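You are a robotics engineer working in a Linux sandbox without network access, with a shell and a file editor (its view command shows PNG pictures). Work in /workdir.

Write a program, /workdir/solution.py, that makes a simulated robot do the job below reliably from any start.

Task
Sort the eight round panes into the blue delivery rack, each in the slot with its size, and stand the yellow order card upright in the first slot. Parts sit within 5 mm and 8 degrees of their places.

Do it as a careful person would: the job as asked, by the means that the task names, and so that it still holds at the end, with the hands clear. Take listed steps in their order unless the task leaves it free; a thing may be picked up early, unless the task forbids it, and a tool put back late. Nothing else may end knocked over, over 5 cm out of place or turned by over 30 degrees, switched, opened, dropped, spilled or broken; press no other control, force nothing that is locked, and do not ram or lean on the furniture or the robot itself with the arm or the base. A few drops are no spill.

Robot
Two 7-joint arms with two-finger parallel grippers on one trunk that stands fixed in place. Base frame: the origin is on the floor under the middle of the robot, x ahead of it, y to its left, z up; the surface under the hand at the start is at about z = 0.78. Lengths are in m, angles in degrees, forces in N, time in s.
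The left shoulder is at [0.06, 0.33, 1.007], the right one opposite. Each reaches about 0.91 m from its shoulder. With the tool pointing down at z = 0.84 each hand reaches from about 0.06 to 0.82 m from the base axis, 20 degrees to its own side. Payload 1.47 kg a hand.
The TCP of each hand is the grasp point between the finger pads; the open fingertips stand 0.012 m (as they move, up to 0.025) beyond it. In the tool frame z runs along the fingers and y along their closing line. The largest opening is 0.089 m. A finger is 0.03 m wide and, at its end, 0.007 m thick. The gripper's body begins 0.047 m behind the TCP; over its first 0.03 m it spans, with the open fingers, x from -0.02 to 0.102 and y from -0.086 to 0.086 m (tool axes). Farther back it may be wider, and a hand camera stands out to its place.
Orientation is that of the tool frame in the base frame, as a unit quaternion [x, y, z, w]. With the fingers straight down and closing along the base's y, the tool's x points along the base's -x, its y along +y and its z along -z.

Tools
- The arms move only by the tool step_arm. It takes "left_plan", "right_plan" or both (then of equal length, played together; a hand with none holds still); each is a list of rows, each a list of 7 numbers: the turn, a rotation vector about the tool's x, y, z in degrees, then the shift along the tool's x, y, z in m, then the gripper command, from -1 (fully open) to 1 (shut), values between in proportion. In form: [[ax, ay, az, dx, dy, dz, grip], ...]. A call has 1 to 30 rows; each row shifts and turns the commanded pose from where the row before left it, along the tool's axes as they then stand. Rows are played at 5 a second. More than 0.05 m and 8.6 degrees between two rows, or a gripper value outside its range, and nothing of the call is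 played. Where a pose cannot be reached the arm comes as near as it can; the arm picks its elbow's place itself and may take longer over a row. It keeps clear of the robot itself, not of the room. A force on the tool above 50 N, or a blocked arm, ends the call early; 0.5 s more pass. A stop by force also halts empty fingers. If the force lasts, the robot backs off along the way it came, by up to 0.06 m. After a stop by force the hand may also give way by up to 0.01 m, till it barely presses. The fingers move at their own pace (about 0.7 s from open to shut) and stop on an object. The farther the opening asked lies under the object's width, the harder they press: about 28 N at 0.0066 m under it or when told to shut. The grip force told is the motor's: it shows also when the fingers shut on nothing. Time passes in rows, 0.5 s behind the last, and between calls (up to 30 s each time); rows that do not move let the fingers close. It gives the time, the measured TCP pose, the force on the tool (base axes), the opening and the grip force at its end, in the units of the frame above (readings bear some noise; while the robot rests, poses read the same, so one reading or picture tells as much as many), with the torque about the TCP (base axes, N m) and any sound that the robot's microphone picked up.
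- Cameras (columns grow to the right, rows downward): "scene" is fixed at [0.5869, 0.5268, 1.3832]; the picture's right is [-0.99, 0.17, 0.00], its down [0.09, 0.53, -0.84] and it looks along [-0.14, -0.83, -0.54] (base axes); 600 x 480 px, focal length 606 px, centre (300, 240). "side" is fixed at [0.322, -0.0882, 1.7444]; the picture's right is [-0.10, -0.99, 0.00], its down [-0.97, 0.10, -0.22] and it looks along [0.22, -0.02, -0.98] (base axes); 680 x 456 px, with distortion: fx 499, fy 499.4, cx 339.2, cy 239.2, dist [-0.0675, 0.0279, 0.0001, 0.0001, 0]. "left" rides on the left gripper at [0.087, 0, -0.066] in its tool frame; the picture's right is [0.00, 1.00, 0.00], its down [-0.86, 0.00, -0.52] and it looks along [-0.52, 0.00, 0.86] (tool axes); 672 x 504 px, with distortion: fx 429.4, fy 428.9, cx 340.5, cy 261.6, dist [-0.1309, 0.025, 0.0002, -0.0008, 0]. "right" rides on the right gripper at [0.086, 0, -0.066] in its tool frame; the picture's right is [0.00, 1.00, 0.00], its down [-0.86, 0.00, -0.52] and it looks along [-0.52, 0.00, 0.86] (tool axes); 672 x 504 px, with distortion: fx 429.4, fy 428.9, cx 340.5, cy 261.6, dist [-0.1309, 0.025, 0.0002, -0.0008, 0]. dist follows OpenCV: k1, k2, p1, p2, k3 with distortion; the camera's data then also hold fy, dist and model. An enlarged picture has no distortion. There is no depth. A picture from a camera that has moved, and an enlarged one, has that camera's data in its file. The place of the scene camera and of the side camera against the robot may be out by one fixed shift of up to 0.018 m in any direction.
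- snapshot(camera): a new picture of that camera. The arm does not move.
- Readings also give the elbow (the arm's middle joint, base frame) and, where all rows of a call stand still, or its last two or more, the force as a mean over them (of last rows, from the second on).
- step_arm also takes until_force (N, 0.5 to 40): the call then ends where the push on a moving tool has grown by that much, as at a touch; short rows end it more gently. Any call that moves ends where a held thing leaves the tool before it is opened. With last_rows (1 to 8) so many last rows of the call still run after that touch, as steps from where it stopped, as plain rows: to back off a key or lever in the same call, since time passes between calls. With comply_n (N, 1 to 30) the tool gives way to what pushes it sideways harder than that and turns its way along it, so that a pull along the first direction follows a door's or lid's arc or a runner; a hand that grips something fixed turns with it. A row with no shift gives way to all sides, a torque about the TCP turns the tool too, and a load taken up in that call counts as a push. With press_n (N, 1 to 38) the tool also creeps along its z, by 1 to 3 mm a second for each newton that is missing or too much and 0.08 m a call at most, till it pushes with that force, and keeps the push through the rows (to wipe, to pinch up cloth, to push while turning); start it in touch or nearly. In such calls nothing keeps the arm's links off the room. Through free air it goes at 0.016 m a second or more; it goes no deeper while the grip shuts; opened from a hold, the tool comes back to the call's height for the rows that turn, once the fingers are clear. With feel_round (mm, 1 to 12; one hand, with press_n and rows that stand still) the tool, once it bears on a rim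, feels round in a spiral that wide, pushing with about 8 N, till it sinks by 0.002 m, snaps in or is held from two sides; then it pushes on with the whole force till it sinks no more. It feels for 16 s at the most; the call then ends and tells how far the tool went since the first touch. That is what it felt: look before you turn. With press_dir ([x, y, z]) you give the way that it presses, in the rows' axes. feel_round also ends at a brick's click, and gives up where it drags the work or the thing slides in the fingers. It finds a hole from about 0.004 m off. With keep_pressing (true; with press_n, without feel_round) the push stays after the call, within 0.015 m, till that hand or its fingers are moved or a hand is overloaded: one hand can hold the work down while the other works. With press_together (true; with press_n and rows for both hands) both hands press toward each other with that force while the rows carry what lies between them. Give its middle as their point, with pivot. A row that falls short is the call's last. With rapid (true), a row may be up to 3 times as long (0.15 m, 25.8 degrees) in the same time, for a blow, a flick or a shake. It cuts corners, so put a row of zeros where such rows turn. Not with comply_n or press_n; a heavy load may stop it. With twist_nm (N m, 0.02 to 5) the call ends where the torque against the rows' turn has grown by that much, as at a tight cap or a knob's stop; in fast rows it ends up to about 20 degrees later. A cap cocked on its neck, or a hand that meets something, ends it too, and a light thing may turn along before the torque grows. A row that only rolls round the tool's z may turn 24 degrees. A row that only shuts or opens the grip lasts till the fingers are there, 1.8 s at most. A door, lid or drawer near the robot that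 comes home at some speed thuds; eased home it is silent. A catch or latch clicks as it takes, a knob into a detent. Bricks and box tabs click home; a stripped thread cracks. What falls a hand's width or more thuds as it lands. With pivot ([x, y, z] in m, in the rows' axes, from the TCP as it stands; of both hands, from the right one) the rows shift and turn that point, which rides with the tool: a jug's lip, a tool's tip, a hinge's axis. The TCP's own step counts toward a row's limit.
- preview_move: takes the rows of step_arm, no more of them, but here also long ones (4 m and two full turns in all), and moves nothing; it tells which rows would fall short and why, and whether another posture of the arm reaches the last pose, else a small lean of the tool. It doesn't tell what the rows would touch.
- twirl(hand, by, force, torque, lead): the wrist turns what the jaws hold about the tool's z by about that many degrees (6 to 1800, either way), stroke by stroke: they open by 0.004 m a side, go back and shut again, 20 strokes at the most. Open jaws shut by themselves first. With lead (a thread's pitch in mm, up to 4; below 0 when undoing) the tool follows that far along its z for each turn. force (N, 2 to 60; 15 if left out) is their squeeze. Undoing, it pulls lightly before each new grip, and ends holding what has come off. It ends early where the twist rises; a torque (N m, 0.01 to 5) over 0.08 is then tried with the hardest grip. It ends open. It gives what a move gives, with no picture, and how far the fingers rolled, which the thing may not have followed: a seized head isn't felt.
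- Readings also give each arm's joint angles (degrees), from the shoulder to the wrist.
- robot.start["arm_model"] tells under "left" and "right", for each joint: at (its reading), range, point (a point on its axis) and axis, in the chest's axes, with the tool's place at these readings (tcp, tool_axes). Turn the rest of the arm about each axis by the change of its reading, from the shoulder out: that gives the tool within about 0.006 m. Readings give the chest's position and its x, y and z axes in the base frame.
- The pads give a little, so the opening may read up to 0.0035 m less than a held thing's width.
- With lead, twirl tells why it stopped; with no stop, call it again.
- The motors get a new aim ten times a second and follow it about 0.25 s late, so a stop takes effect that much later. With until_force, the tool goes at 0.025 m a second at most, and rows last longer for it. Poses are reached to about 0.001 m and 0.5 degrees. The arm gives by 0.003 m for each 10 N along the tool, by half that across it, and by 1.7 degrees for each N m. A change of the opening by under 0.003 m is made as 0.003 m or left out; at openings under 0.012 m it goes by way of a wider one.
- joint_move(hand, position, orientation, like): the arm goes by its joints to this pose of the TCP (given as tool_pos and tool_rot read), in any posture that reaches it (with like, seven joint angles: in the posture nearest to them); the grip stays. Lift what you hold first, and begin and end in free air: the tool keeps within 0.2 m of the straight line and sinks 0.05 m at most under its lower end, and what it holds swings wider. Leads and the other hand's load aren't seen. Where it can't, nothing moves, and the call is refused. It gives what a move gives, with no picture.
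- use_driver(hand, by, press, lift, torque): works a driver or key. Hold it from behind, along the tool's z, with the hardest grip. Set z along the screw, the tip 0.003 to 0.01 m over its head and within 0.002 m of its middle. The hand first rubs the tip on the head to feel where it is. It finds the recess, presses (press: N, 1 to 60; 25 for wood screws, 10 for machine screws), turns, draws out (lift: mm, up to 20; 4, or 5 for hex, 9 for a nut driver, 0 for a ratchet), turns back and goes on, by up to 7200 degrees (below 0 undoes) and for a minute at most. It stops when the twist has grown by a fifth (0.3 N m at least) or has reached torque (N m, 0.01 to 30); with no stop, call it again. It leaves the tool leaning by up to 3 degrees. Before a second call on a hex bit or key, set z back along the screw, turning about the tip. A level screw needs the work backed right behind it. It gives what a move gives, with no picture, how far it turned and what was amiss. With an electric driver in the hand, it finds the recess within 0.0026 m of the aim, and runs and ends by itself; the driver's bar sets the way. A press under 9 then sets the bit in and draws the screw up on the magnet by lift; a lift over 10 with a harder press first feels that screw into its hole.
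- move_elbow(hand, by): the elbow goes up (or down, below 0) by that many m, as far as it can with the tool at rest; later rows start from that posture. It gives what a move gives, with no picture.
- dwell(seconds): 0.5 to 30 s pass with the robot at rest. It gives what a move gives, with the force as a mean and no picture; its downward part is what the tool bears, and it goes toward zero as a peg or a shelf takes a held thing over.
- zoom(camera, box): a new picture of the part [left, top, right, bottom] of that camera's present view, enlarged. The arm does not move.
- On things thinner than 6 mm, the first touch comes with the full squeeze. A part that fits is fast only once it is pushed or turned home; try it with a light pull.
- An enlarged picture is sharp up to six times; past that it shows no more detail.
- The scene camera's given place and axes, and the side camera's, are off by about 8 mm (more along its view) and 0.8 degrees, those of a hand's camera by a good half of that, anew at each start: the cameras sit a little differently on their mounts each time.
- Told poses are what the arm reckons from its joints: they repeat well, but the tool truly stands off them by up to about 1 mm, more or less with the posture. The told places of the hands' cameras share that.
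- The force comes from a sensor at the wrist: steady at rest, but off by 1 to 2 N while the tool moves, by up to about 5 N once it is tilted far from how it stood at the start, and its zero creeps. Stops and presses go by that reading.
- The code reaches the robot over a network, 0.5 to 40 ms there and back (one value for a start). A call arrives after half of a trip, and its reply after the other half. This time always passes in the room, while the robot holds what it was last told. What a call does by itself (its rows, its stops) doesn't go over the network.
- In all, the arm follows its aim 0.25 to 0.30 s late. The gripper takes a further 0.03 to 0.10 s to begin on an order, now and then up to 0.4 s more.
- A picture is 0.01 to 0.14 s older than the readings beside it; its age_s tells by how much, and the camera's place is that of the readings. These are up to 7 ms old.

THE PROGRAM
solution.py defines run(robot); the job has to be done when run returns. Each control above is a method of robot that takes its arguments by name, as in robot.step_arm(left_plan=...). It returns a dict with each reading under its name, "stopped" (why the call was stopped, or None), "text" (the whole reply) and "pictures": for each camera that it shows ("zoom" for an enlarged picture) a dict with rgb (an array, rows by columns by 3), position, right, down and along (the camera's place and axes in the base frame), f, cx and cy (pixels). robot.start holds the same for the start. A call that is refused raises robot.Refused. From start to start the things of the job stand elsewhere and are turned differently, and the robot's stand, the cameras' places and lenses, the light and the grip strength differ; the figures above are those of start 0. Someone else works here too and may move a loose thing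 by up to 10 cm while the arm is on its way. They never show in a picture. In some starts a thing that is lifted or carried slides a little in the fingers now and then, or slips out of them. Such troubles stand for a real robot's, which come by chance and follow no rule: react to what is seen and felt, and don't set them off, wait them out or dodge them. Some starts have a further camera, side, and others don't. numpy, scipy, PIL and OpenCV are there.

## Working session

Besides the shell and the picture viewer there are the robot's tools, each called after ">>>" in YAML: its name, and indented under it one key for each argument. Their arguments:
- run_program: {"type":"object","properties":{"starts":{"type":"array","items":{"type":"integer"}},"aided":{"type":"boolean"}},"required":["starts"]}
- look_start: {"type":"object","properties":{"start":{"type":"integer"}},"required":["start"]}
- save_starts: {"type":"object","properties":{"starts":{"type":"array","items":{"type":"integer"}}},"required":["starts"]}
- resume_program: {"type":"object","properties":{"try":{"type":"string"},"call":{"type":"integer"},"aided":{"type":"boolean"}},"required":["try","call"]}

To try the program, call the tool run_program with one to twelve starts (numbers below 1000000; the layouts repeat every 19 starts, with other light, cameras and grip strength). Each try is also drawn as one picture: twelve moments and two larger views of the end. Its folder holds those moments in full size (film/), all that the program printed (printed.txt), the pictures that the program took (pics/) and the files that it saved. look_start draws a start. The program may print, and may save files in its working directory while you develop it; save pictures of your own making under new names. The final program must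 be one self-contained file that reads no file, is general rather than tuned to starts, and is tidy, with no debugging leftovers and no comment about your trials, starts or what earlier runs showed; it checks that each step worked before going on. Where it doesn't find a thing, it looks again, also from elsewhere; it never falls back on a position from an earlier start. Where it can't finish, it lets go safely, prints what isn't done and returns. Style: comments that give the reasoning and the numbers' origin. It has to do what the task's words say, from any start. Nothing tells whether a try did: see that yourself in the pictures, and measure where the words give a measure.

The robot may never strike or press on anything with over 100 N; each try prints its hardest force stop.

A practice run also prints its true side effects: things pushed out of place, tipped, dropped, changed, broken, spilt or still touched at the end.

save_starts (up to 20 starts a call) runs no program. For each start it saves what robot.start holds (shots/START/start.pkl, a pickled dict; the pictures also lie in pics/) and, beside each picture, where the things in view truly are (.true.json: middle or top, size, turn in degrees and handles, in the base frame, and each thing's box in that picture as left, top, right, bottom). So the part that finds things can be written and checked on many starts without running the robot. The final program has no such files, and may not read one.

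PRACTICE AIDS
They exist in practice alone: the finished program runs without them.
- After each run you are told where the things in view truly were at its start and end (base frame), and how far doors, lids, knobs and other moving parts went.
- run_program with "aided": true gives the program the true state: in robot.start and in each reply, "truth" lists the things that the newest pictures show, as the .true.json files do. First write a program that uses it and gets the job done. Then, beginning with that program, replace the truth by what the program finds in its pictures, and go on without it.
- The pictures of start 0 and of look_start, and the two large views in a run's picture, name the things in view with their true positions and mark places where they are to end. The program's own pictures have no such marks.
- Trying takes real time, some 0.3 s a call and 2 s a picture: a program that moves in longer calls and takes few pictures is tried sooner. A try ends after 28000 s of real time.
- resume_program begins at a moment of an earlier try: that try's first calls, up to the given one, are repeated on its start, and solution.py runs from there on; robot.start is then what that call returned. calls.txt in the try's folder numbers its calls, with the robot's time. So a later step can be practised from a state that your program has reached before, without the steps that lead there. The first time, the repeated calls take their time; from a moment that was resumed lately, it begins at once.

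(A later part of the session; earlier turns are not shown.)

```bash
cd /workdir; cat src/c_arm.py; cat src/d_plan.py
```

```text
# ---------------------------------------------------------------------------------------------
# Moving
#
# A tool pose is six numbers: x, y, z of the TCP, then yaw (where the tool's x points), lean
# (about the closing line, so within a held pane's plane) and tip. With lean and tip at zero the
# fingers point straight down. Yaw is not wrapped, so that it tells how far the wrist is wound.
# ---------------------------------------------------------------------------------------------
FINGERS_DOWN = np.diag([1.0, -1.0, -1.0])
FULL_GAP = 0.089
WORK_GAP = 0.019       # 7 mm to each side of a pane, and the fingers still clear its neighbours
FINGERTIP = 0.025      # beyond the TCP, with the fingers nearly shut
WRIST_BACK, WRIST_SIDE = 0.247, 0.076  # from the TCP to the wrist's middle, by the arm's model
MAX_STRETCH = 0.640    # shoulder to wrist; the straight arm has 0.649
MAX_WIND = np.radians(160)             # the last joint ends at 175 degrees
# What the hand fills, in the tool's axes: the jaws at the working gap, and the body with the
# camera on one side and a box on the other.
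JAW_POINTS = np.vstack([corners((-0.016, 0.016), (-y, y), [z]) for y, z in
                        ((0.0165, FINGERTIP), (0.0215, 0.008), (0.0255, -0.02))])
KNUCKLE_POINTS = np.vstack([corners((-0.016, 0.016), (-y, y), [z]) for y, z in
                            ((0.024, -0.018), (0.038, -0.033), (0.06, -0.047))])
BODY_POINTS = corners((-0.07, 0.115), (-0.086, 0.086), (-0.047, -0.25))


class Trouble(Exception):
    """A step did not go as it should."""


def tool_axes(pose):
    return Rotation.from_euler("ZYX", np.asarray(pose)[..., 3:] * [1, -1, 1]).as_matrix() @ FINGERS_DOWN


def between(waypoints, step, turn):
    """Poses along the straight legs through the waypoints, at most `step` m and `turn` degrees
    apart; the first waypoint is left out."""
    poses = []
    for a, b in zip(waypoints[:-1], waypoints[1:]):
        n = int(max(np.linalg.norm((b - a)[:3]) / step, np.degrees(np.linalg.norm((b - a)[3:])) / turn)) + 1
        poses += [a + (b - a) * (k + 1) / n for k in range(n)]
    return np.array(poses)


def raised(pose, height):
    return pose + np.array([0, 0, height, 0, 0, 0])


class Hand:
    def __init__(self, robot, name):
        self.robot, self.name, self.side = robot, name, 1 if name == "left" else -1
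        start = robot.start
        self.shoulder = np.add(start["chest position"], start["arm_model"][name]["point"][0])
        self.grip, self.error, self.mounts, self.held = -1.0, None, [], None
        self.take_in(start)

    def take_in(self, reply):
        self.reply = reply
        self.gap = reply[f"{self.name}_finger_gap"]
        self.told = (np.array(reply[f"{self.name}_tool_pos"]),
                     Rotation.from_quat(reply[f"{self.name}_tool_rot"]).as_matrix())
        self.set_pose(*self.told)

    def set_pose(self, position, axes):
        yaw, lean, tip = Rotation.from_matrix(axes @ FINGERS_DOWN).as_euler("ZYX") * [1, -1, 1]
        wound = self.heading(position) + self.side * np.radians(self.reply[f"{self.name}_joint angles"][6])
        self.pose = np.array([*position, wound + wrap(yaw - wound), lean, tip])

    def heading(self, position):
        return np.arctan2(position[1] - self.shoulder[1], position[0] - self.shoulder[0])

    def unwound(self, position, yaw):
        """The same yaw, counted so that the wrist is wound least."""
        return self.heading(position) + wrap(yaw - self.heading(position))

    def strain(self, poses):
        """How far the arm is stretched and the wrist wound at each pose, with the elbow up."""
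        poses = np.atleast_2d(poses)
        axes = tool_axes(poses)
        flange = poses[:, :3] - WRIST_BACK * axes[:, :, 2]
        outward = flange - self.shoulder - 0.2 * UP  # from about where the elbow is
        x, y = (outward * axes[:, :, 0]).sum(1), (outward * axes[:, :, 1]).sum(1)
        wrist = flange - WRIST_SIDE * unit(x[:, None] * axes[:, :, 0] + y[:, None] * axes[:, :, 1])
        rough = poses[:, 3] - self.heading(poses.T)
        return np.linalg.norm(wrist - self.shoulder, axis=1), abs(rough + wrap(np.arctan2(y, x) - rough))

    def reaches(self, poses):
        stretch, wind = self.strain(poses)
        return bool((stretch < MAX_STRETCH).all() and (wind < MAX_WIND).all())

    def within_reach(self, pose):
        """The pose, drawn toward the shoulder as far as needed to reach it with ease."""
        pose = np.array(pose, float)
        for _ in range(60):
            if self.strain(pose)[0][0] < MAX_STRETCH - 0.015:
                break
            pose[:2] += 0.01 * unit(self.shoulder[:2] - pose[:2])
        return pose

    def rows(self, poses):
        poses = np.vstack([self.pose, poses])
        axes = tool_axes(poses)
        turns = Rotation.from_matrix(axes[:-1].transpose(0, 2, 1) @ axes[1:]).as_rotvec(degrees=True)
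        shifts = np.einsum("nij,ni->nj", axes[:-1], np.diff(poses[:, :3], axis=0))
        return np.column_stack([turns, shifts, np.full(len(turns), self.grip)]).tolist()

    def play(self, rows, **options):
        for k in range(0, len(rows), 30):
            self.take_in(self.robot.step_arm(**{f"{self.name}_plan": rows[k:k + 30]}, **options))
            if self.reply["stopped"]:
                break
        return self.reply["stopped"]

    def go(self, *waypoints):
        """Through free air. A still row at each waypoint keeps the arm from cutting the corner."""
        legs, last = [], self.pose
        for waypoint in waypoints:
            if abs(waypoint - last).max() > 1e-4:
                legs += [between([last, waypoint], 0.025 if self.held else 0.04, 7), [waypoint]]
                last = waypoint
        if not legs:
            return
        stopped = self.play(self.rows(np.vstack(legs)))
        if stopped:
            raise Trouble(f"the {self.name} hand was stopped on its way: {stopped}")
        if np.linalg.norm((self.pose - last)[:3]) > 0.006 or abs(self.pose - last)[3:].max() > 0.04:
            raise Trouble(f"the {self.name} hand fell short of its pose")

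    def feel_to(self, pose, force):
        """Slowly to the pose; true if a touch of that many N ended the move."""
        return bool(self.play(self.rows(between([self.pose, pose], 0.005, 4)), until_force=force))

    def set_gap(self, gap):
        self.grip = 1 - 2 * gap / FULL_GAP
        self.play([[0, 0, 0, 0, 0, 0, self.grip]])

    def force(self):
        """The mean force on the resting tool."""
        self.take_in(self.robot.dwell(seconds=0.8))
        return np.array(self.reply[f"{self.name}_mean force"])

    def raise_elbow(self):
        """Into the posture with shoulder, elbow and wrist in one upright plane. From there the
        arm can stretch fully in any direction ahead without a joint coming to its end."""
        heading = self.heading(self.pose)
        like = [-self.side * np.degrees(heading), 0, 0, 90, 0, 90, self.side * np.degrees(self.pose[3] - heading)]
        self.take_in(self.robot.joint_move(
            hand=self.name, position=self.pose[:3].tolist(), like=[float(a) for a in like],
            orientation=Rotation.from_matrix(tool_axes(self.pose)).as_quat().tolist()))

    def look(self):
        picture = self.robot.snapshot(camera=self.name)["pictures"][self.name]
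        eye, axes = told_pose(picture)
        # The camera's told pose is steadier than the tool's, so the tool's is taken from it, by
        # way of the mean of their offsets.
        self.mounts.append(np.column_stack([self.told[1].T @ axes, self.told[1].T @ (eye - self.told[0])]))
        mount = np.mean(self.mounts, axis=0)
        tool = axes @ Rotation.from_matrix(mount[:, :3]).as_matrix().T
        self.set_pose(eye - tool @ mount[:, 3], tool)
        blinds = [placed(solid(points * [1.2, 1.1, 1] + [0, 0, 0.002]), self.pose[:3], tool)
                  for points in (JAW_POINTS, KNUCKLE_POINTS)]
        if self.held:
            blinds.append(placed(self.held.body(0.003), self.pose[:3], tool))
        return View(picture, np.zeros(6) if self.error is None else self.error, blinds)

    def viewpoint(self, target, distance, yaw, lean, tip=0.0):
        """The pose that has the camera look at the target from that distance. Angles are in
        degrees; a lean of 31 looks straight down."""
        pose = np.array([*target, *np.radians([yaw, lean, tip])])
        pose[:3] -= tool_axes(pose) @ (np.array([0.087, 0, -0.066]) + distance * np.array([-0.52, 0, 0.86]))
        return self.within_reach(pose)


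# ---------------------------------------------------------------------------------------------
# Planning
# ---------------------------------------------------------------------------------------------
LEANS = np.radians([0, 10, -10, 20, -20, 30, -30, 38, -38])
OVER_RIBS = 0.02     # a lifted part's lower edge over the ribs
OVER_ALL = RIB_TOP + 0.112 + 0.025  # and over the table when carried: the tallest pane and 25 mm


class Grasp:
    """How a part sits in the fingers: pinched by its faces, the tool leaning in its plane."""

    def __init__(self, part, lean):
        self.part, self.lean = part, lean
        # The fingertips reach 32 mm over the edge, or less where a corner of theirs would come
        # within 5 mm of the ribs.
        edge = part.half_height / np.cos(lean) if part.is_card else part.half_height
        tips = max(edge - 0.032, (RIB_TOP + 0.005 + 0.015 * abs(np.sin(lean)) - part.seat) / np.cos(lean))
        self.middle = np.array([0, 0, tips + FINGERTIP])  # of the part, in the tool's axes

    def axes(self):
        """The part's axes in the tool's."""
        return tool_axes([0, 0, 0, 0, self.lean, 0]).T

    def outline(self):
        return self.part.outline @ self.axes().T + self.middle

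    def body(self, grow=0.0):
        return placed(self.part.slab(grow), self.middle, self.axes())

    def pose(self, hand, comb, slot, side, lean):
        """The tool's pose with the part standing in the slot; side 1 has the tool turned round."""
        seat = comb.seat(slot, self.part)
        pose = np.array([*seat, hand.unwound(seat, comb.pose[3] + side * np.pi), lean, 0])
        pose[:3] -= tool_axes(pose) @ self.middle
        return pose


class Room:
    """What a hand and its load must keep clear of."""

    def __init__(self, combs, but):
        self.bodies = [b for comb in combs for b in [comb.outer(), *comb.contents(shape="body", but=but)]]
        self.points = np.vstack(
            [comb.to_base(corners((-RIB_X, RIB_X), np.linspace(-COMB_Y, COMB_Y, 12), [RIB_TOP])) for comb in combs]
            + [comb.to_base(part.outline + [0, SLOT_Y[slot], part.seat]) for comb in combs
               for slot, part in enumerate(comb.holds) if part and part is not but])
        # The leaflet stands behind the combs, 0.265 m high and leaning back by about 30 degrees.
        # Take it as near as it can be: with its foot at their farthest corner.
        foot = max(comb.to_base(corners(comb.x_range, (-COMB_Y, COMB_Y), [0]))[:, 0].max() for comb in combs)
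        self.bodies.append(solid(np.vstack([corners((foot, 2), (-1, 1), [TABLE]),
                                            corners((foot + 0.15, 2), (-1, 1), [TABLE + 0.27])])))
        self.hand = [(JAW_POINTS, solid(JAW_POINTS), 0.001), (KNUCKLE_POINTS, solid(KNUCKLE_POINTS), 0.001),
                     (BODY_POINTS, solid(BODY_POINTS), 0.006)]

    def free(self, poses, grasp=None):
        axes = tool_axes(poses)
        shapes = self.hand + ([(grasp.outline(), grasp.body(), 0.014)] if grasp else [])
        in_tool = np.einsum("nij,nki->nkj", axes, self.points - poses[:, None, :3])
        for points, body, margin in shapes:
            in_base = np.einsum("nij,kj->nki", axes, points) + poses[:, None, :3]
            for p, b in [(in_tool, body), *((in_base, b) for b in self.bodies)]:
                if (p @ b[:, :3].T + b[:, 3]).max(-1).min() < margin:
                    return False
        return True


def way_out(hand, room, comb, slot, grasp, side, lean):
    """The way from a slot to free air as (cost, [lifted, ..., over everything]), or None; the
    way in is the same backward. Straight up is best. Where the arm can't reach that high so far
    out, the part first goes sideways in its own plane, past its neighbours, then inward."""
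    part = grasp.part
    seated = grasp.pose(hand, comb, slot, side, lean)
    bottom = part.seat - part.half_height
    lifted = raised(seated, RIB_TOP + OVER_RIBS - bottom)
    if not hand.reaches([seated, lifted]) or not room.free(between([lifted, seated], 0.015, 5)):
        return None
    rise, along = OVER_ALL - RIB_TOP - OVER_RIBS, turn_z(comb.pose[3])[:2, 0]
    options = corners(np.arange(-4, 5) * 0.04, (1, 0.67, 0.33, 0), np.arange(5) * 0.04)
    bends, ends = np.tile(lifted, (2, len(options), 1))
    bends[:, :2] += options[:, :1] * along
    bends[:, 2] += options[:, 1] * rise
    ends[:, :2] = bends[:, :2] + options[:, 2:] * unit(hand.shoulder[:2] - bends[:, :2])
    ends[:, 2] += rise
    stretch, wind = np.max([hand.strain(p) for p in (bends, ends, np.tile(lifted, (len(options), 1)))], axis=0)
    # In metres of detour. A nearly straight arm follows its aim less well, a lean loads the pads
    # with a twist, and a camera that leans below the fingers sees the comb badly.
    costs = (abs(options[:, 0]) + options[:, 2] + 0.03 * (1 - options[:, 1])
             + 6 * np.maximum(0, stretch - 0.62) + 0.2 * abs(lean) + 0.15 * max(0, -lean))
    for k in np.argsort(costs, kind="stable"):
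        if stretch[k] < MAX_STRETCH and wind[k] < MAX_WIND:
            if room.free(between([lifted, bends[k], ends[k]], 0.015, 5), grasp):
                return costs[k], [lifted, bends[k], ends[k]]
    return None


def plan_carry(hands, room, part, source, target):
    """The best way for one hand to take the part from one (comb, slot) to another, as (cost,
    hand, grasp, side at the source, way there, side at the target, way there); None if none."""
    plans = []
    for hand, lean in itertools.product(hands, LEANS):
        grasp = Grasp(part, lean)
        outs = [way_out(hand, room, *source, grasp, side, lean) for side in (0, 1)]
        ins = [way_out(hand, room, *target, grasp, side, lean) for side in (0, 1)] if any(outs) else []
        for (side_out, out), (side_in, into) in itertools.product(enumerate(outs), enumerate(ins)):
            if out and into and hand.reaches(between([out[1][-1], into[1][-1]], 0.03, 10)):
                # The same side at both ends keeps the writing facing the front of the row.
                turned = (side_out != side_in) * (1.0 if part.is_card else 0.15)
                plans.append((out[0] + into[0] + turned, hand, grasp, side_out, out[1], side_in, into[1]))
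    return min(plans, key=lambda plan: plan[0], default=None)
```

```bash
cd /workdir; cat dev/base.py dev/e3.py dev/t1.py dev/t2.py dev/truth.py
```

```text
import numpy as np, cv2, pickle, time
from scipy.spatial.transform import Rotation as Rot
def pose_of(r,h): return np.array(r[h+'_tool_pos'],float), Rot.from_quat(r[h+'_tool_rot']).as_matrix()
def down(yaw_x, tilt_y=0., tilt_x=0.):
    "tool pointing down, its x along azimuth yaw_x; then turned about own y and x"
    a=np.radians(yaw_x); x=np.array([np.cos(a),np.sin(a),0]); z=np.array([0,0,-1.])
    return np.column_stack([x,np.cross(z,x),z])@Rot.from_euler('y',tilt_y,degrees=True).as_matrix()@Rot.from_euler('x',tilt_x,degrees=True).as_matrix()
def rows(p0,R0,p1,R1,grip,step=0.04,turn=8.):
    rv=Rot.from_matrix(R0.T@R1).as_rotvec()
    n=max(1,int(np.ceil(max(np.linalg.norm(p1-p0)/step,np.degrees(np.linalg.norm(rv))/turn))))
    out=[];R=R0
    for i in range(n):
        out.append([*np.degrees(rv/n),*(R.T@(p1-p0)/n),grip]); R=R@Rot.from_rotvec(rv/n).as_matrix()
    return [[float(v) for v in r] for r in out]
class Bot:
    def __init__(s,robot):
        s.r=robot; s.last=robot.start; s.grip={'left':-1,'right':-1}; s.log=[]
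    def call(s,name,**k):
        r=getattr(s.r,name)(**k)
        if 'left_tool_pos' in r or 'right_tool_pos' in r: s.last={**s.last,**r}
        return r
    def go(s,h,p,R,grip=None,**k):
        if grip is not None: s.grip[h]=grip
        rs=rows(*pose_of(s.last,h),np.array(p,float),R,s.grip[h],k.pop('step',0.04))
        for i in range(0,len(rs),30):
            r=s.call('step_arm',**{h+'_plan':rs[i:i+30]},**k)
        q,Q=pose_of(s.last,h)
        print('go',h,np.round(p,4),'err',np.round((q-p)*1000,1),np.round(np.degrees(Rot.from_matrix(R.T@Q).as_rotvec()),2),r['stopped'],list(r.get('pictures',{})),'t',r['t'])
        return r
    def keep(s,tag,r):
        s.log.append((tag,{k:v for k,v in {**s.last,**r}.items() if k!='arm_model'}))
    def save(s,n='log.pkl'): pickle.dump(s.log,open(n,'wb'))
def run(robot):
    b=Bot(robot)
    def J(h): print('   J',b.last[h+'_joint angles'],'F',b.last[h+'_ft_force'],b.last.get(h+'_mean force'),'T',b.last[h+'_ft_torque'],'gap',b.last[h+'_finger_gap'],b.last[h+'_grasp_force'])
    def jm(h,p,R,like):
        try:
            r=b.call('joint_move',hand=h,position=list(p),orientation=list(Rot.from_matrix(R).as_quat()),like=like); print('jm',r['t'],r['stopped'],r['text'].split('\n')[0],r[h+'_tool_pos']); J(h)
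        except robot.Refused as e: print('refused',e)
    def shot(tag,h):
        b.keep(tag,robot.snapshot(camera=h))
    b.go('left',[0.35,0.45,1.15],down(200)); J('left')
    b.go('right',[0.45,-0.2,1.12],down(130)); J('right')
    jm('right',[0.45,-0.2,1.12],down(130),[15,0,0,90,0,90,-100])
    for p,y in (([0.55,-0.1,1.1],90),([0.55,-0.1,1.1],0),([0.55,-0.1,1.1],-90),([0.55,-0.1,1.1],0),([0.35,-0.35,1.1],90),([0.3,0,1.1],90),([0.59,0.04,1.05],80)):
        b.go('right',p,down(y)); J('right')
    src=np.array([0.5918,0.0426,0.8777]); R=down(80)
    top=src+[0,0,0.0725-0.005]
    b.go('right',top+[0,0,0.045],R,grip=0.58); b.call('step_arm',right_plan=[[0,0,0,0,0,0,0.58]]);J('right'); shot('hover','right')
    b.call('dwell',seconds=1);J('right')
    b.go('right',top,R,until_force=4); J('right'); shot('at','right')
    b.call('step_arm',right_plan=[[0,0,0,0,0,0,1]]); b.grip['right']=1; J('right'); shot('shut','right')
    b.go('right',top+[0,0,0.045],R,step=0.01); J('right')
    b.call('dwell',seconds=1);J('right');b.call('dwell',seconds=1);J('right'); shot('lift','right'); shot('lift','scene')
    b.go('right',top+[-0.03,-0.03,0.16],R,step=0.02); J('right')
    a=np.radians(150); ex=np.array([np.cos(a),np.sin(a),0]); ey=np.array([-ex[1],ex[0],0])
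    dst=np.array([0.576,-0.243,top[2]])-0.014*ex+0.124*ey; R=down(150)
    b.go('right',dst+[0,0,0.16],R,step=0.02); J('right'); shot('over','right')
    b.go('right',dst+[0,0,0.045],R,step=0.02); J('right'); shot('over','right')
    b.call('dwell',seconds=1);J('right')
    r=b.go('right',dst+[0,0,-0.008],R,step=0.005,until_force=4); J('right'); print(r['text'][:300]); shot('in','right')
    b.call('dwell',seconds=1);J('right')
    b.call('step_arm',right_plan=[[0,0,0,0,0,0,.58]]); b.grip['right']=.58; J('right')
    b.go('right',dst+[0,0,0.06],R); J('right'); shot('out','right')
    # far reach with a lean
    b.go('right',[0.5,-0.1,1.1],down(80)); J('right')
    for t in (0,15,30,45):
        p,Q=pose_of(b.last,'right'); T=down(80,-t); tp=np.array([0.684,0.06,0.97])
        print(t,T[:,2],robot.preview_move(right_plan=[[*np.degrees(Rot.from_matrix(Q.T@T).as_rotvec()),*(Q.T@(tp-p)),0.58]])['text'])
    b.go('right',[0.62,0.0,1.05],down(80,-30)); J('right')
    b.go('right',[0.684,0.027,1.0],down(80,-30)); J('right'); shot('lean','right'); shot('lean','scene')
    b.save()
import sys,pickle,time; sys.path.insert(0,'dev')
from truth import *
exec(open('src/a_model.py').read()+open('src/b_vision.py').read())
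np.set_printoptions(precision=2,suppress=True,linewidth=200)
L=pickle.load(open('runs/003_start0/log.pkl','rb'))
P=[list(r['pictures'].values())[0] for t,r in L]
for name,ids in (('rack',[0,2,4,6,16,18,20,22]),('stand',[30,32,34,36,42,44,46])):
    t=time.time(); e=mount_error([View(P[i]) for i in ids]); print(e[:3]*1000,np.degrees(e[3:]),time.time()-t)
    V=[View(P[i],e) for i in ids]; c=Comb(name)
    if name=='stand': c.holds=[PARTS[0]]+[PARTS[8]]*8
    for vs in [V]+[[v] for v in V]:
        t=time.time(); g=guess_comb(c,vs); t1=time.time()-t
        for flip in (0,np.pi):
            p,q=fit_comb(c,g+[0,0,0,flip],vs,shift=0.015,turn=6,free_height=len(vs)>1)
            print(g[:2]*1000,np.degrees(g[3]),'->',p[:3]*1000,np.degrees(p[3]).round(2),round(q,2),facing(c,p,vs).round(2),np.array(sum(colour_fit(c,p,vs),[])),round(t1,1),round(time.time()-t,1))
        if len(vs)>1: c.pose=p
t=time.time();print(rim_scores(c,V),time.time()-t)
import sys,pickle,time; sys.path.insert(0,'dev')
from truth import *
exec(''.join(open(f'src/{n}.py').read() for n in ('a_model','b_vision','c_arm','d_plan')))
np.set_printoptions(precision=2,suppress=True,linewidth=200)
class R: start=pickle.load(open('shots/0/start.pkl','rb'))
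hands=[Hand(R,'left'),Hand(R,'right')]
def combs(s):
    rack,panes,card=layout(s)
    r=Comb('rack'); a=np.radians(rack['yaw']); r.pose=np.array([rack['centre'][0]-.014*np.cos(a),rack['centre'][1]-.014*np.sin(a),.78,a])
    st=Comb('stand'); c=[p for p in panes if p['size'][0]==0.095][0]; st.pose=np.array([*c['centre'][:2],.78,np.radians(c['yaw'])])
    st.holds=[PARTS[k] for k in (0,4,1,6,3,8,2,7,5)]
    return st,r
if __name__=='__main__':
  for s in range(19):
    st,r=combs(s); out=[]; t=time.time()
    for part in PARTS[::-1]:
        k=st.holds.index(part); p=plan_carry(hands,Room([st,r],part),part,(st,k),(r,part.slot))
        out.append('---' if p is None else f"{p[1].name[0]}{np.degrees(p[2].lean):.0f}{'F' if p[3]!=p[5] else ''}({p[0]:.2f})")
        st.holds[k]=None; r.holds[part.slot]=part
    print(s,*[f'{o:12s}' for o in out],round(time.time()-t))
import json,glob,numpy as np
def things(s):
    th={}
    for f in glob.glob(f'/workdir/shots/{s}/pics/*.true.json'):
        for t in json.load(open(f))['things']: th[(t['name'],tuple(t['centre']))]=t
    return list(th.values())
def layout(s):
    th=things(s)
    rack=[t for t in th if t['name']=='delivery rack'][0]
    panes=[t for t in th if t['name']=='round pane']
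    card=[t for t in th if t['name']=='order card'][0]
    return rack,panes,card
```

View /workdir/start0/pics/000_scene.png

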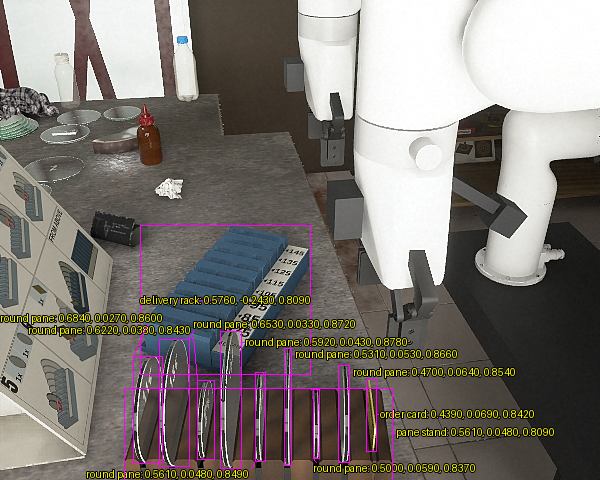

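View /workdir/start0/pics/000_side.png

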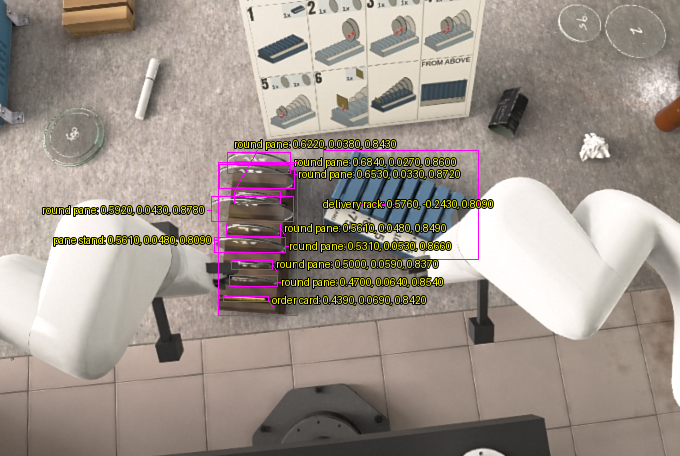

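```bash
cd /workdir; cat runs/004_start0/printed.txt | head -80; cat runs/004_start0/calls.txt | head -20; ls runs/004_start0 runs/004_start0/pics v; python -c "
import json
print(json.dumps(json.load(open('shots/0/pics/000_scene.true.json')))[:3000])"
```

```text
go left [0.35 0.45 1.15] err [-0.5  0.3 -0.1] [ 0.25 -0.07 -0.15] None [] t 2.6
   J [24.1, -36.0, -29.2, 113.2, -16.7, 98.5, -162.8] F [0.3, -0.3, 0.3] None T [0.04, 0.03, 0.0] gap 0.0888 0.1
go right [ 0.45 -0.2   1.12] err [0.4 0.2 0.8] [-0.15 -0.06 -0.05] None [] t 4.5
   J [88.2, -24.8, -53.8, 103.7, -19.9, 91.3, -93.5] F [-0.1, 0.2, 0.3] None T [-0.03, -0.03, 0.0] gap 0.0888 0.0
jm 6.5 None t: 6.5 [0.4497, -0.1997, 1.1201]
   J [22.9, -12.3, -3.8, 104.8, -0.7, 87.4, -110.9] F [0.0, -0.3, -0.2] None T [0.05, -0.01, 0.0] gap 0.0888 0.0
go right [ 0.55 -0.1   1.1 ] err [ 0.4 -0.3 -0.2] [ 0.24 -0.41  0.16] None [] t 8.1
   J [25.4, 14.3, -0.3, 77.0, -0.1, 89.1, -64.7] F [-0.3, -0.2, 0.1] None T [0.02, -0.06, 0.01] gap 0.0888 0.0
go right [ 0.55 -0.1   1.1 ] err [ 0.3 -0.7 -0.3] [ 0.23  0.23 -0.11] None [] t 11.0
   J [30.9, 13.5, -7.0, 78.4, 1.8, 87.8, 23.8] F [0.0, 0.3, 0.1] None T [-0.03, 0.0, 0.0] gap 0.0888 0.0
go right [ 0.55 -0.1   1.1 ] err [-0.1  0.1 -0.5] [ 0.   -0.16  0.16] None [] t 13.9
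   J [36.6, 14.1, -14.0, 77.9, 3.5, 88.4, 113.0] F [0.1, -0.2, 0.2] None T [0.02, 0.02, -0.01] gap 0.0888 0.1
go right [ 0.55 -0.1   1.1 ] err [-0.7  0.8  0.1] [ 0.   -0.11 -0.34] None [] t 16.9
   J [29.1, 13.9, -4.7, 77.7, 1.1, 88.5, 24.2] F [0.1, 0.2, 0.0] None T [-0.02, 0.01, -0.01] gap 0.0888 0.1
go right [ 0.35 -0.35  1.1 ] err [ 0.1  0.9 -0.7] [-0.24  0.24 -0.  ] None [] t 19.8
   J [30.8, -40.3, -22.3, 126.6, -14.1, 91.3, -77.0] F [-0.3, 0.3, -0.1] None T [-0.03, -0.04, 0.0] gap 0.0888 0.0
go right [0.3 0.  1.1] err [ 0.   0.3 -1.2] [-0.   -0.65  0.32] None [] t 22.2
   J [42.0, -13.1, 10.6, 108.8, 2.1, 84.6, -37.6] F [0.1, -0.1, 0.2] None T [0.01, 0.01, -0.01] gap 0.0888 0.1
go right [0.59 0.04 1.05] err [ 0.7  0.8 -2.1] [ 0.41  0.05 -0.51] None [] t 24.4
   J [34.5, 43.2, 0.7, 41.2, -0.2, 95.8, -45.5] F [0.1, 0.1, -0.4] None T [-0.02, -0.01, -0.01] gap 0.0888 0.0
go right [0.5918 0.0426 0.9902] err [-0.4 -0.7  1.1] [-0.16  0.01  0.14] None [] t 25.5
   J [34.6, 38.2, 0.8, 59.0, -0.6, 82.6, -44.5] F [0.0, 0.1, 0.0] [0.08, 0.03, 0.04] T [-0.01, 0.0, 0.0] gap 0.0188 0.1
   J [34.6, 38.2, 0.8, 59.0, -0.6, 82.6, -44.5] F [0.0, 0.2, 0.1] [0.04, 0.07, 0.05] T [-0.02, 0.0, 0.0] gap 0.0188 0.0
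go right [0.5918 0.0426 0.9452] err [ 0.6  0.  -0.1] [-0.16  0.01  0.3 ] None [] t 30.2
   J [34.4, 38.2, 1.0, 66.7, -0.7, 75.0, -44.4] F [-0.1, 0.1, 0.1] [0.04, 0.07, 0.05] T [-0.02, -0.01, -0.01] gap 0.0188 0.1
   J [34.4, 38.3, 1.1, 66.6, -0.7, 75.0, -44.4] F [0.0, 0.6, 0.2] [0.04, 0.27, 0.2] T [-0.02, 0.03, 0.02] gap 0.0052 27.1
go right [0.5918 0.0426 0.9902] err [-0.2 -0.2 -0.6] [-0.07  0.09  0.14] None [] t 32.8
   J [34.3, 38.2, 1.3, 59.4, -0.9, 82.3, -44.3] F [0.2, 0.0, -2.3] [0.04, 0.27, 0.2] T [-0.01, 0.03, -0.01] gap 0.0048 26.7
   J [34.3, 38.3, 1.3, 59.2, -0.9, 82.4, -44.3] F [0.1, 0.0, -2.1] [0.1, 0.08, -2.09] T [0.0, 0.01, 0.0] gap 0.0048 27.1
   J [34.3, 38.3, 1.3, 59.2, -0.9, 82.4, -44.3] F [0.0, 0.1, -2.1] [0.07, 0.07, -2.1] T [-0.02, 0.0, 0.0] gap 0.0048 26.7
go right [0.5618 0.0126 1.1052] err [-0.2 -0.3  0.3] [-0.07  0.09  0.14] None [] t 37.8
   J [33.4, 33.0, 1.8, 48.5, -1.0, 98.4, -45.0] F [0.0, 0.0, -2.0] [0.07, 0.07, -2.1] T [0.01, 0.0, -0.01] gap 0.0048 27.3
go right [ 0.5261 -0.3574  1.1052] err [0.9 0.1 1.3] [ 0.11 -0.03 -0.09] None [] t 42.1
   J [5.2, -1.5, -8.3, 95.7, -0.3, 85.8, -153.2] F [-0.2, 0.2, -1.9] [0.07, 0.07, -2.1] T [-0.05, -0.02, 0.0] gap 0.0048 27.3
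go right [ 0.5261 -0.3574  0.9902] err [ 0.2  0.4 -0.7] [ 0.08 -0.14 -0.09] None [] t 43.9
   J [5.0, -1.3, -8.2, 114.6, -0.4, 66.6, -153.1] F [-0.1, 0.1, -1.9] [0.07, 0.07, -2.1] T [-0.02, -0.02, 0.0] gap 0.0048 27.0
   J [5.0, -1.3, -8.2, 114.6, -0.4, 66.7, -153.1] F [-0.1, 0.3, -2.0] [-0.05, 0.2, -2.02] T [-0.04, -0.02, 0.0] gap 0.0048 26.9
go right [ 0.5261 -0.3574  0.9372] err [0.6 0.3 8. ] [ 0.11 -0.03 -0.09] stopped in row 11 (right hand): the force on the tool changed by as much as was asked; the commanded pose now lies on the row's line, as far along as the tool got [] t 48.3
   J [4.8, 0.9, -8.1, 119.5, 0.0, 59.6, -153.4] F [-0.3, 0.1, -2.0] [-0.05, 0.2, -2.02] T [0.0, -0.05, 0.0] gap 0.0048 26.9
t: 48.3
left_tool_pos: [0.3498, 0.4501, 1.1499]
left_tool_rot: [-0.175, 0.985, -0.001, 0.001]
left_ft_force: [0.1, -0.2, 0.0]
left_ft_torque: [0.04, 0.03, 0.01]
left_finger_gap: 0.0888
left_grasp_force: 0.1
left_joint angles: [24.1, -35.9, -29.1, 113.2, -16.7, 98.6, -162.7]
left_elbow: [-0.052, 0.40
   J [4.8, 0.7, -8.1, 119.8, 0.0, 59.3, -153.4] F [0.7, -0.3, -0.7] [0.04, -0.05, -1.49] T [0.0, -0.11, -0.01] gap 0.0048 27.1
   J [4.8, 0.8, -8.2, 119.7, 0.3, 59.6, -153.7] F [-0.1, 0.0, 0.0] [0.08, -0.01, -0.1] T [-0.01, -0.02, 0.0] gap 0.0188 0.1
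go right [ 0.5261 -0.3574  1.0052] err [ 0.1  0.1 -0.3] [-0.08  0.14 -0.09] None [] t 51.9
   J [4.7, -1.8, -8.0, 112.7, -0.1, 69.1, -153.4] F [0.1, 0.3, -0.2] [0.08, -0.01, -0.1] T [-0.04, 0.01, 0.0] gap 0.0188 0.0
go right [ 0.5 -0.1  1.1] err [ 1.6 -0.6 -0.1] [-0.19 -0.31  0.39] None [] t 54.2
   J [18.8, 4.3, 9.3, 90.1, -1.1, 85.6, -51.4] F [0.0, 0.0, -0.1] [0.08, -0.01, -0.1] T [0.0, 0.0, 0.01] gap 0.0188 0.1
0 [ 0.  0. -1.] right hand would fall short: row 1 (row 1: the arm is stretched; short by 0.065 m and 0.0 degrees; no clear posture reaches the last pose from here; it does with the tool turned by [17.0, -25.0, 0.0] degrees about the base axes)
15 [-0.04494346 -0.254887   -0.96592583] right hand would fall short: row 1 (row 1: the arm is stretched; short by 0.108 m and 6.0 degrees; no clear posture reaches the last pose from here)
30 [-0.08682409 -0.49240388 -0.8660254 ] right hand would fall short: row 1 (row 1: the arm is stretched; short by 0.136 m and 15.0 degrees; no clear posture reaches the last pose from here)
45 [-0.1227878  -0.69636424 -0.70710678] right hand would fall short: row 1 (row 1: the arm is stretched; short by 0.156 m and 25.0 degrees; no clear posture reaches the last pose from here)
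go right [0.62 0.   1.05] err [-46.8 -37.9  18.6] [ 0.14 11.78  0.07] None [] t 56.0
   J [34.6, 52.6, 5.9, 20.4, -19.1, 119.9, -48.9] F [-0.1, 0.2, -0.1] [0.08, -0.01, -0.1] T [-0.04, -0.01, 0.02] gap 0.0188 0.0
go right [0.684 0.027 1.   ] err [-109.6  -65.2   66.5] [ 0.21 11.69  0.05] None [] t 56.7
   J [34.5, 52.5, 5.9, 20.9, -19.0, 119.6, -48.9] F [0.0, 0.1, -0.2] [0.08, -0.01, -0.1] T [-0.03, -0.01, 0.02] gap 0.0188 0.0
1 2.6 s step_arm
2 4.5 s step_arm
3 6.5 s joint_move
4 8.1 s step_arm
5 11.0 s step_arm
6 13.9 s step_arm
7 16.9 s step_arm
8 19.8 s step_arm
9 22.2 s step_arm
10 24.4 s step_arm
11 25.5 s step_arm
12 26.3 s step_arm
13 26.3 s snapshot
14 27.8 s dwell
15 30.2 s step_arm
16 30.2 s snapshot
17 31.2 s step_arm
18 31.2 s snapshot
19 32.8 s step_arm
20 34.3 s dwell
runs/004_start0:
calls.txt
film
film.png
log.pkl
pics
printed.txt
solution.py

runs/004_start0/pics:
000_left.json
000_left.png
000_right.json
000_right.png
000_scene.json
000_scene.png
000_side.json
000_side.png
017_right.json
017_right.png
020_right.json
020_right.png
023_right.json
023_right.png
027_right.json
027_right.png
028_scene.json
028_scene.png
032_right.json
032_right.png
034_right.json
034_right.png
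038_right.json
038_right.png
042_right.json
042_right.png
051_right.json
051_right.png
052_scene.json
052_scene.png

v:
a.png
all_left.png
all_right.png
all_scene.png
all_side.png
b.png
{"time_s": 0.0, "things": [{"name": "delivery rack", "centre": [0.576, -0.243, 0.809], "size": [0.156, 0.286, 0.059], "yaw": 150.0, "tilt": 0, "foot_top_z": [0.78, 0.839], "box": [140, 225, 310, 374]}, {"name": "round pane", "centre": [0.47, 0.064, 0.854], "size": [0.105, 0.105, 0.005], "yaw": -100.0, "tilt": 90, "foot_top_z": [0.802, 0.907], "box": [338, 365, 349, 462]}, {"name": "round pane", "centre": [0.5, 0.059, 0.837], "size": [0.075, 0.075, 0.005], "yaw": -100.0, "tilt": 90, "foot_top_z": [0.8, 0.875], "box": [313, 389, 319, 458]}, {"name": "round pane", "centre": [0.531, 0.053, 0.866], "size": [0.125, 0.125, 0.005], "yaw": -100.0, "tilt": 90, "foot_top_z": [0.804, 0.929], "box": [284, 348, 291, 465]}, {"name": "round pane", "centre": [0.561, 0.048, 0.849], "size": [0.095, 0.095, 0.005], "yaw": -100.0, "tilt": 90, "foot_top_z": [0.801, 0.896], "box": [255, 372, 265, 461]}, {"name": "round pane", "centre": [0.592, 0.043, 0.878], "size": [0.145, 0.145, 0.005], "yaw": -100.0, "tilt": 90, "foot_top_z": [0.805, 0.95], "box": [220, 331, 241, 468]}, {"name": "round pane", "centre": [0.622, 0.038, 0.843], "size": [0.085, 0.085, 0.005], "yaw": -100.0, "tilt": 90, "foot_top_z": [0.8, 0.885], "box": [197, 380, 214, 459]}, {"name": "round pane", "centre": [0.653, 0.033, 0.872], "size": [0.135, 0.135, 0.005], "yaw": -100.0, "tilt": 90, "foot_top_z": [0.804, 0.939], "box": [159, 339, 189, 466]}, {"name": "round pane", "centre": [0.684, 0.027, 0.86], "size": [0.115, 0.115, 0.005], "yaw": -100.0, "tilt": 90, "foot_top_z": [0.803, 0.918], "box": [133, 356, 162, 463]}, {"name": "order card", "centre":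 [0.439, 0.069, 0.842], "size": [0.072, 0.002, 0.056], "yaw": -100.0, "tilt": 0, "foot_top_z": [0.814, 0.87], "box": [366, 379, 376, 451]}, {"name": "pane stand", "centre": [0.561, 0.048, 0.809], "size": [0.128, 0.286, 0.059], "yaw": -100.0, "tilt": 0, "foot_top_z": [0.78, 0.839], "box": [124, 388, 392, 480]}]}
```

```bash
cd /workdir; df -h . | tail -1; cat runs/004_start0/pics/020_right.json; echo; python - <<'E'
import pickle
s=pickle.load(open('shots/3/start.pkl','rb'))
for k,v in s.items():
    if k not in('pictures','arm_model','text'): print(k,v)
print({k:{a:b for a,b in v.items() if a!='rgb'} for k,v in s['pictures'].items()})
for i in range(19):
    s=pickle.load(open(f'shots/{i}/start.pkl','rb'))
    print(i,s['left_tool_pos'],s['right_tool_pos'],s['left_joint angles'][6],s['right_joint angles'][6],s['chest position'],list(s['pictures']))
E
python dev/t2.py
```

```text
/dev/vda        252G  1.6G   80G   2% /
{"position": [0.6074, 0.1278, 1.0122], "right": [0.984, -0.178, 0.0024], "down": [-0.1538, -0.8433, 0.515], "along": [-0.0896, -0.5072, -0.8572], "f": 429.4, "cx": 340.5, "cy": 261.6, "fy": 428.9, "dist": [-0.1309, 0.025, 0.0002, -0.0008, 0], "model": "radial", "age_s": 0.097}
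stopped None
t 0.0
left_tool_pos [0.3572, 0.1608, 1.0992]
left_tool_rot [0.0, 1.0, 0.0, 0.0]
left_ft_force [0.0, 0.0, 0.0]
left_ft_torque [0.0, 0.0, 0.0]
left_finger_gap 0.0888
left_grasp_force 0.1
left_joint angles [69.4, -30.9, -28.7, 119.6, -14.3, 88.2, -135.3]
left_elbow [0.0451, 0.443, 1.2819]
right_tool_pos [0.4479, -0.1179, 1.0454]
right_tool_rot [0.0, 1.0, 0.0, 0.0]
right_ft_force [0.0, 0.0, 0.0]
right_ft_torque [0.0, 0.0, 0.0]
right_finger_gap 0.0888
right_grasp_force 0.0
right_joint angles [41.4, -7.4, -11.9, 111.9, -1.6, 75.3, -150.0]
right_elbow [0.077, -0.3299, 1.3039]
chest position [0.0001, 0.0, 1.0068]
chest axes [[1.0, -0.0002, 0.0], [0.0002, 1.0, 0.0], [0.0, 0.0, 1.0]]
{'scene': {'position': array([0.3929, 0.5834, 1.4163]), 'right': array([-0.9912, -0.1327,  0.    ]), 'down': array([-0.0775,  0.5791, -0.8115]), 'along': array([ 0.1077, -0.8044, -0.5843]), 'f': 580.6, 'cx': 300.0, 'cy': 240.0, 'age_s': 0.118}, 'right': {'position': array([ 0.3616, -0.1175,  1.1129]), 'right': array([-3.e-04,  1.e+00,  2.e-04]), 'down': array([8.552e-01, 2.000e-04, 5.182e-01]), 'along': array([ 5.182e-01,  2.000e-04, -8.552e-01]), 'f': 429.4, 'cx': 340.5, 'cy': 261.6, 'fy': 428.9, 'dist': array([-0.1309,  0.025 ,  0.0002, -0.0008,  0.    ]), 'model': 'radial', 'age_s': 0.105}, 'left': {'position': array([0.2692, 0.1611, 1.1646]), 'right': array([-6.e-04,  1.e+00,  3.e-04]), 'down': array([8.553e-01, 3.000e-04, 5.180e-01]), 'along': array([ 5.180e-01,  5.000e-04, -8.553e-01]), 'f': 429.4, 'cx': 340.5, 'cy': 261.6, 'fy': 428.9, 'dist': array([-0.1309,  0.025 ,  0.0002, -0.0008,  0.    ]), 'model': 'radial', 'age_s': 0.096}, 'side': {'position': array([ 0.1953, -0.1587,  2.0731]), 'right': array([ 0.4134, -0.9105,  0.    ]), 'down': array([-0.8649, -0.3927, -0.3126]), 'along':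 array([ 0.2846,  0.1292, -0.9499]), 'f': 590.1, 'cx': 339.2, 'cy': 239.2, 'fy': 590.6, 'dist': array([-0.0675,  0.0279,  0.0001,  0.0001,  0.    ]), 'model': 'radial', 'age_s': 0.104}}
0 [0.4477, 0.1159, 1.0447] [0.4296, -0.2592, 1.0412] -149.9 -135.0 [0.0, -0.0, 1.0071] ['scene', 'right', 'left', 'side']
1 [0.4128, 0.2094, 1.0585] [0.3728, -0.1193, 1.0897] -144.0 -140.1 [0.0, 0.0001, 1.0073] ['scene', 'right', 'left', 'side']
2 [0.3665, 0.2825, 1.0992] [0.3798, -0.0954, 1.1248] -143.8 -142.6 [0.0, 0.0001, 1.0069] ['scene', 'right', 'left', 'side']
3 [0.3572, 0.1608, 1.0992] [0.4479, -0.1179, 1.0454] -135.3 -150.0 [0.0001, 0.0, 1.0068] ['scene', 'right', 'left', 'side']
4 [0.3741, 0.1153, 1.0806] [0.3584, -0.1569, 1.1434] -140.9 -138.4 [0.0001, -0.0002, 1.007] ['scene', 'right', 'left', 'side']
5 [0.3831, 0.0822, 1.113] [0.3259, -0.2169, 1.1323] -141.2 -137.7 [-0.0001, -0.0001, 1.0073] ['scene', 'right', 'left', 'side']
6 [0.412, 0.2105, 1.0418] [0.4172, -0.2006, 1.0869] -155.6 -139.5 [0.0, 0.0001, 1.007] ['scene', 'right', 'left', 'side']
7 [0.3804, 0.0922, 1.098] [0.388, -0.252, 1.1211] -140.7 -139.6 [0.0, -0.0001, 1.007] ['scene', 'right', 'left', 'side']
8 [0.4441, 0.6748, 1.0179] [0.4073, -0.2193, 1.0918] 136.9 -139.4 [0.0001, 0.0001, 1.007] ['scene', 'right', 'left', 'side']
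9 [0.3472, 0.181, 1.1299] [0.3755, -0.1103, 1.0722] -138.2 -139.6 [0.0001, 0.0, 1.0069] ['scene', 'right', 'left', 'side']
10 [0.41, 0.215, 1.099] [0.434, -0.1601, 1.0642] -136.1 -140.9 [-0.0, -0.0, 1.0071] ['scene', 'right', 'left', 'side']
11 [0.4047, 0.2253, 1.1463] [0.3768, -0.1063, 1.0765] -136.3 -139.5 [0.0, -0.0002, 1.007] ['scene', 'right', 'left', 'side']
12 [0.2795, 0.6651, 1.082] [0.3881, -0.0512, 1.1327] 114.5 -140.1 [0.0001, 0.0001, 1.0068] ['scene', 'right', 'left', 'side']
13 [0.3879, 0.3018, 1.0995] [0.3898, -0.0392, 1.094] -157.7 -139.1 [0.0001, 0.0001, 1.0072] ['scene', 'right', 'left', 'side']
14 [0.4033, 0.226, 1.0452] [0.5146, -0.0582, 1.1045] -139.7 -144.8 [0.0002, -0.0, 1.0069] ['scene', 'right', 'left', 'side']
15 [0.3545, 0.1661, 1.1425] [0.3697, -0.1282, 1.087] -138.7 -139.8 [-0.0001, 0.0001, 1.007] ['scene', 'right', 'left', 'side']
16 [0.3562, 0.1638, 1.1065] [0.3659, -0.1376, 1.1017] -139.0 -139.8 [-0.0, -0.0, 1.0069] ['scene', 'right', 'left', 'side']
17 [0.3567, 0.1603, 1.1333] [0.349, -0.1771, 1.1043] -137.4 -138.2 [-0.0002, 0.0001, 1.007] ['scene', 'right', 'left', 'side']
18 [0.4344, 0.1606, 1.0434] [0.4234, -0.2818, 1.1407] -140.8 -140.8 [0.0, 0.0, 1.007] ['scene', 'right', 'left', 'side']
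0 r0(0.10)     r20(0.18)    r0(0.04)     r20(0.20)    r0(0.00)     r0(0.04)     r0(0.09)     r0(0.00)     r0(0.00)     1
1 l0(0.04)     l0(0.04)     l0(0.04)     l0(0.04)     r0(0.00)     r0(0.04)     l10(0.08)    r0(0.00)     r0(0.01)     1
2 l0(0.00)     l0(0.00)     l0(0.00)     l0(0.03)     r0(0.04)     l0(0.10)     l10(0.13)    r0(0.04)     r0(0.00)     1
3 l10(0.07)    l10(0.11)    r0(0.06)     l10(0.12)    r0(0.00)     r10(0.07)    l20(0.20)    r0(0.00)     r0(0.00)     1
4 r0(0.04)     r0(0.09)     r0(0.00)     r10(0.11)    r0(0.00)     r0(0.00)     r0(0.03)     r0(0.00)     r0(0.00)     1
5 r0(0.00)     r0(0.04)     r0(0.00)     r0(0.04)     r0(0.00)     r0(0.00)     r0(0.00)     r0(0.00)     r0(0.00)     1
6 r10(0.18)    r38(0.34)    r0(0.04)     l20(0.34)    r0(0.00)     l0(0.05)     l0(0.00)     l0(0.00)     l0(0.00)     1
7 r0(0.06)     l30F(0.36)   r0(0.00)     l30F(0.40)   r0(0.00)     r0(0.00)     r0(0.06)     r0(0.00)     r0(0.00)     1
8 r20(0.18)    r38(0.27)    r0(0.08)     r38(0.31)    r0(0.03)     r10(0.11)    r20(0.18)    r0(0.04)     r0(0.00)     1
9 r38(0.40)    l30(0.31)    r10(0.18)    l20(0.18)    r0(0.04)     l0(0.04)     l0(0.00)     l0(0.00)     l0(0.00)     1
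10 l0(0.04)     l0(0.09)     r0(0.08)     l10(0.21)    r0(0.00)     r10(0.11)    r20(0.21)    r0(0.00)     r0(0.00)     1
11 l10(0.13)    l0(0.08)     l0(0.04)     l0(0.00)     l0(0.00)     l0(0.00)     l0(0.00)     l0(0.00)     l0(0.00)     1
12 r30(0.25)    l30(0.28)    r10(0.17)    l10(0.13)    l0(0.06)     l0(0.03)     l0(0.00)     l0(0.00)     l0(0.00)     1
13 l0(0.00)     l0(0.14)     l0(0.00)     l0(0.21)     l0(0.04)     l0(0.04)     l0(0.05)     l0(0.09)     l10(0.11)    1
14 l0(0.05)     l10(0.17)    l0(0.07)     l30(0.27)    l20(0.23)    l38(0.42)    ---          r20F(0.36)   r0(0.16)     1
15 l0(0.00)     l0(0.00)     l0(0.00)     l0(0.00)     l0(0.05)     r0(0.00)     r0(0.04)     r0(0.00)     r0(0.00)     1
16 r20(0.29)    l38(0.27)    r0(0.05)     l30(0.21)    r0(0.00)     r0(0.06)     l10(0.11)    r0(0.00)     r0(0.00)     1
17 r0(0.16)     l20(0.20)    r0(0.00)     l20(0.14)    r0(0.00)     r0(0.00)     l0(0.04)     r0(0.00)     l0(0.00)     1
18 r0(0.05)     r0(0.11)     r0(0.00)     r10(0.11)    r0(0.00)     r0(0.00)     r0(0.04)     r0(0.00)     r0(0.00)     1
```

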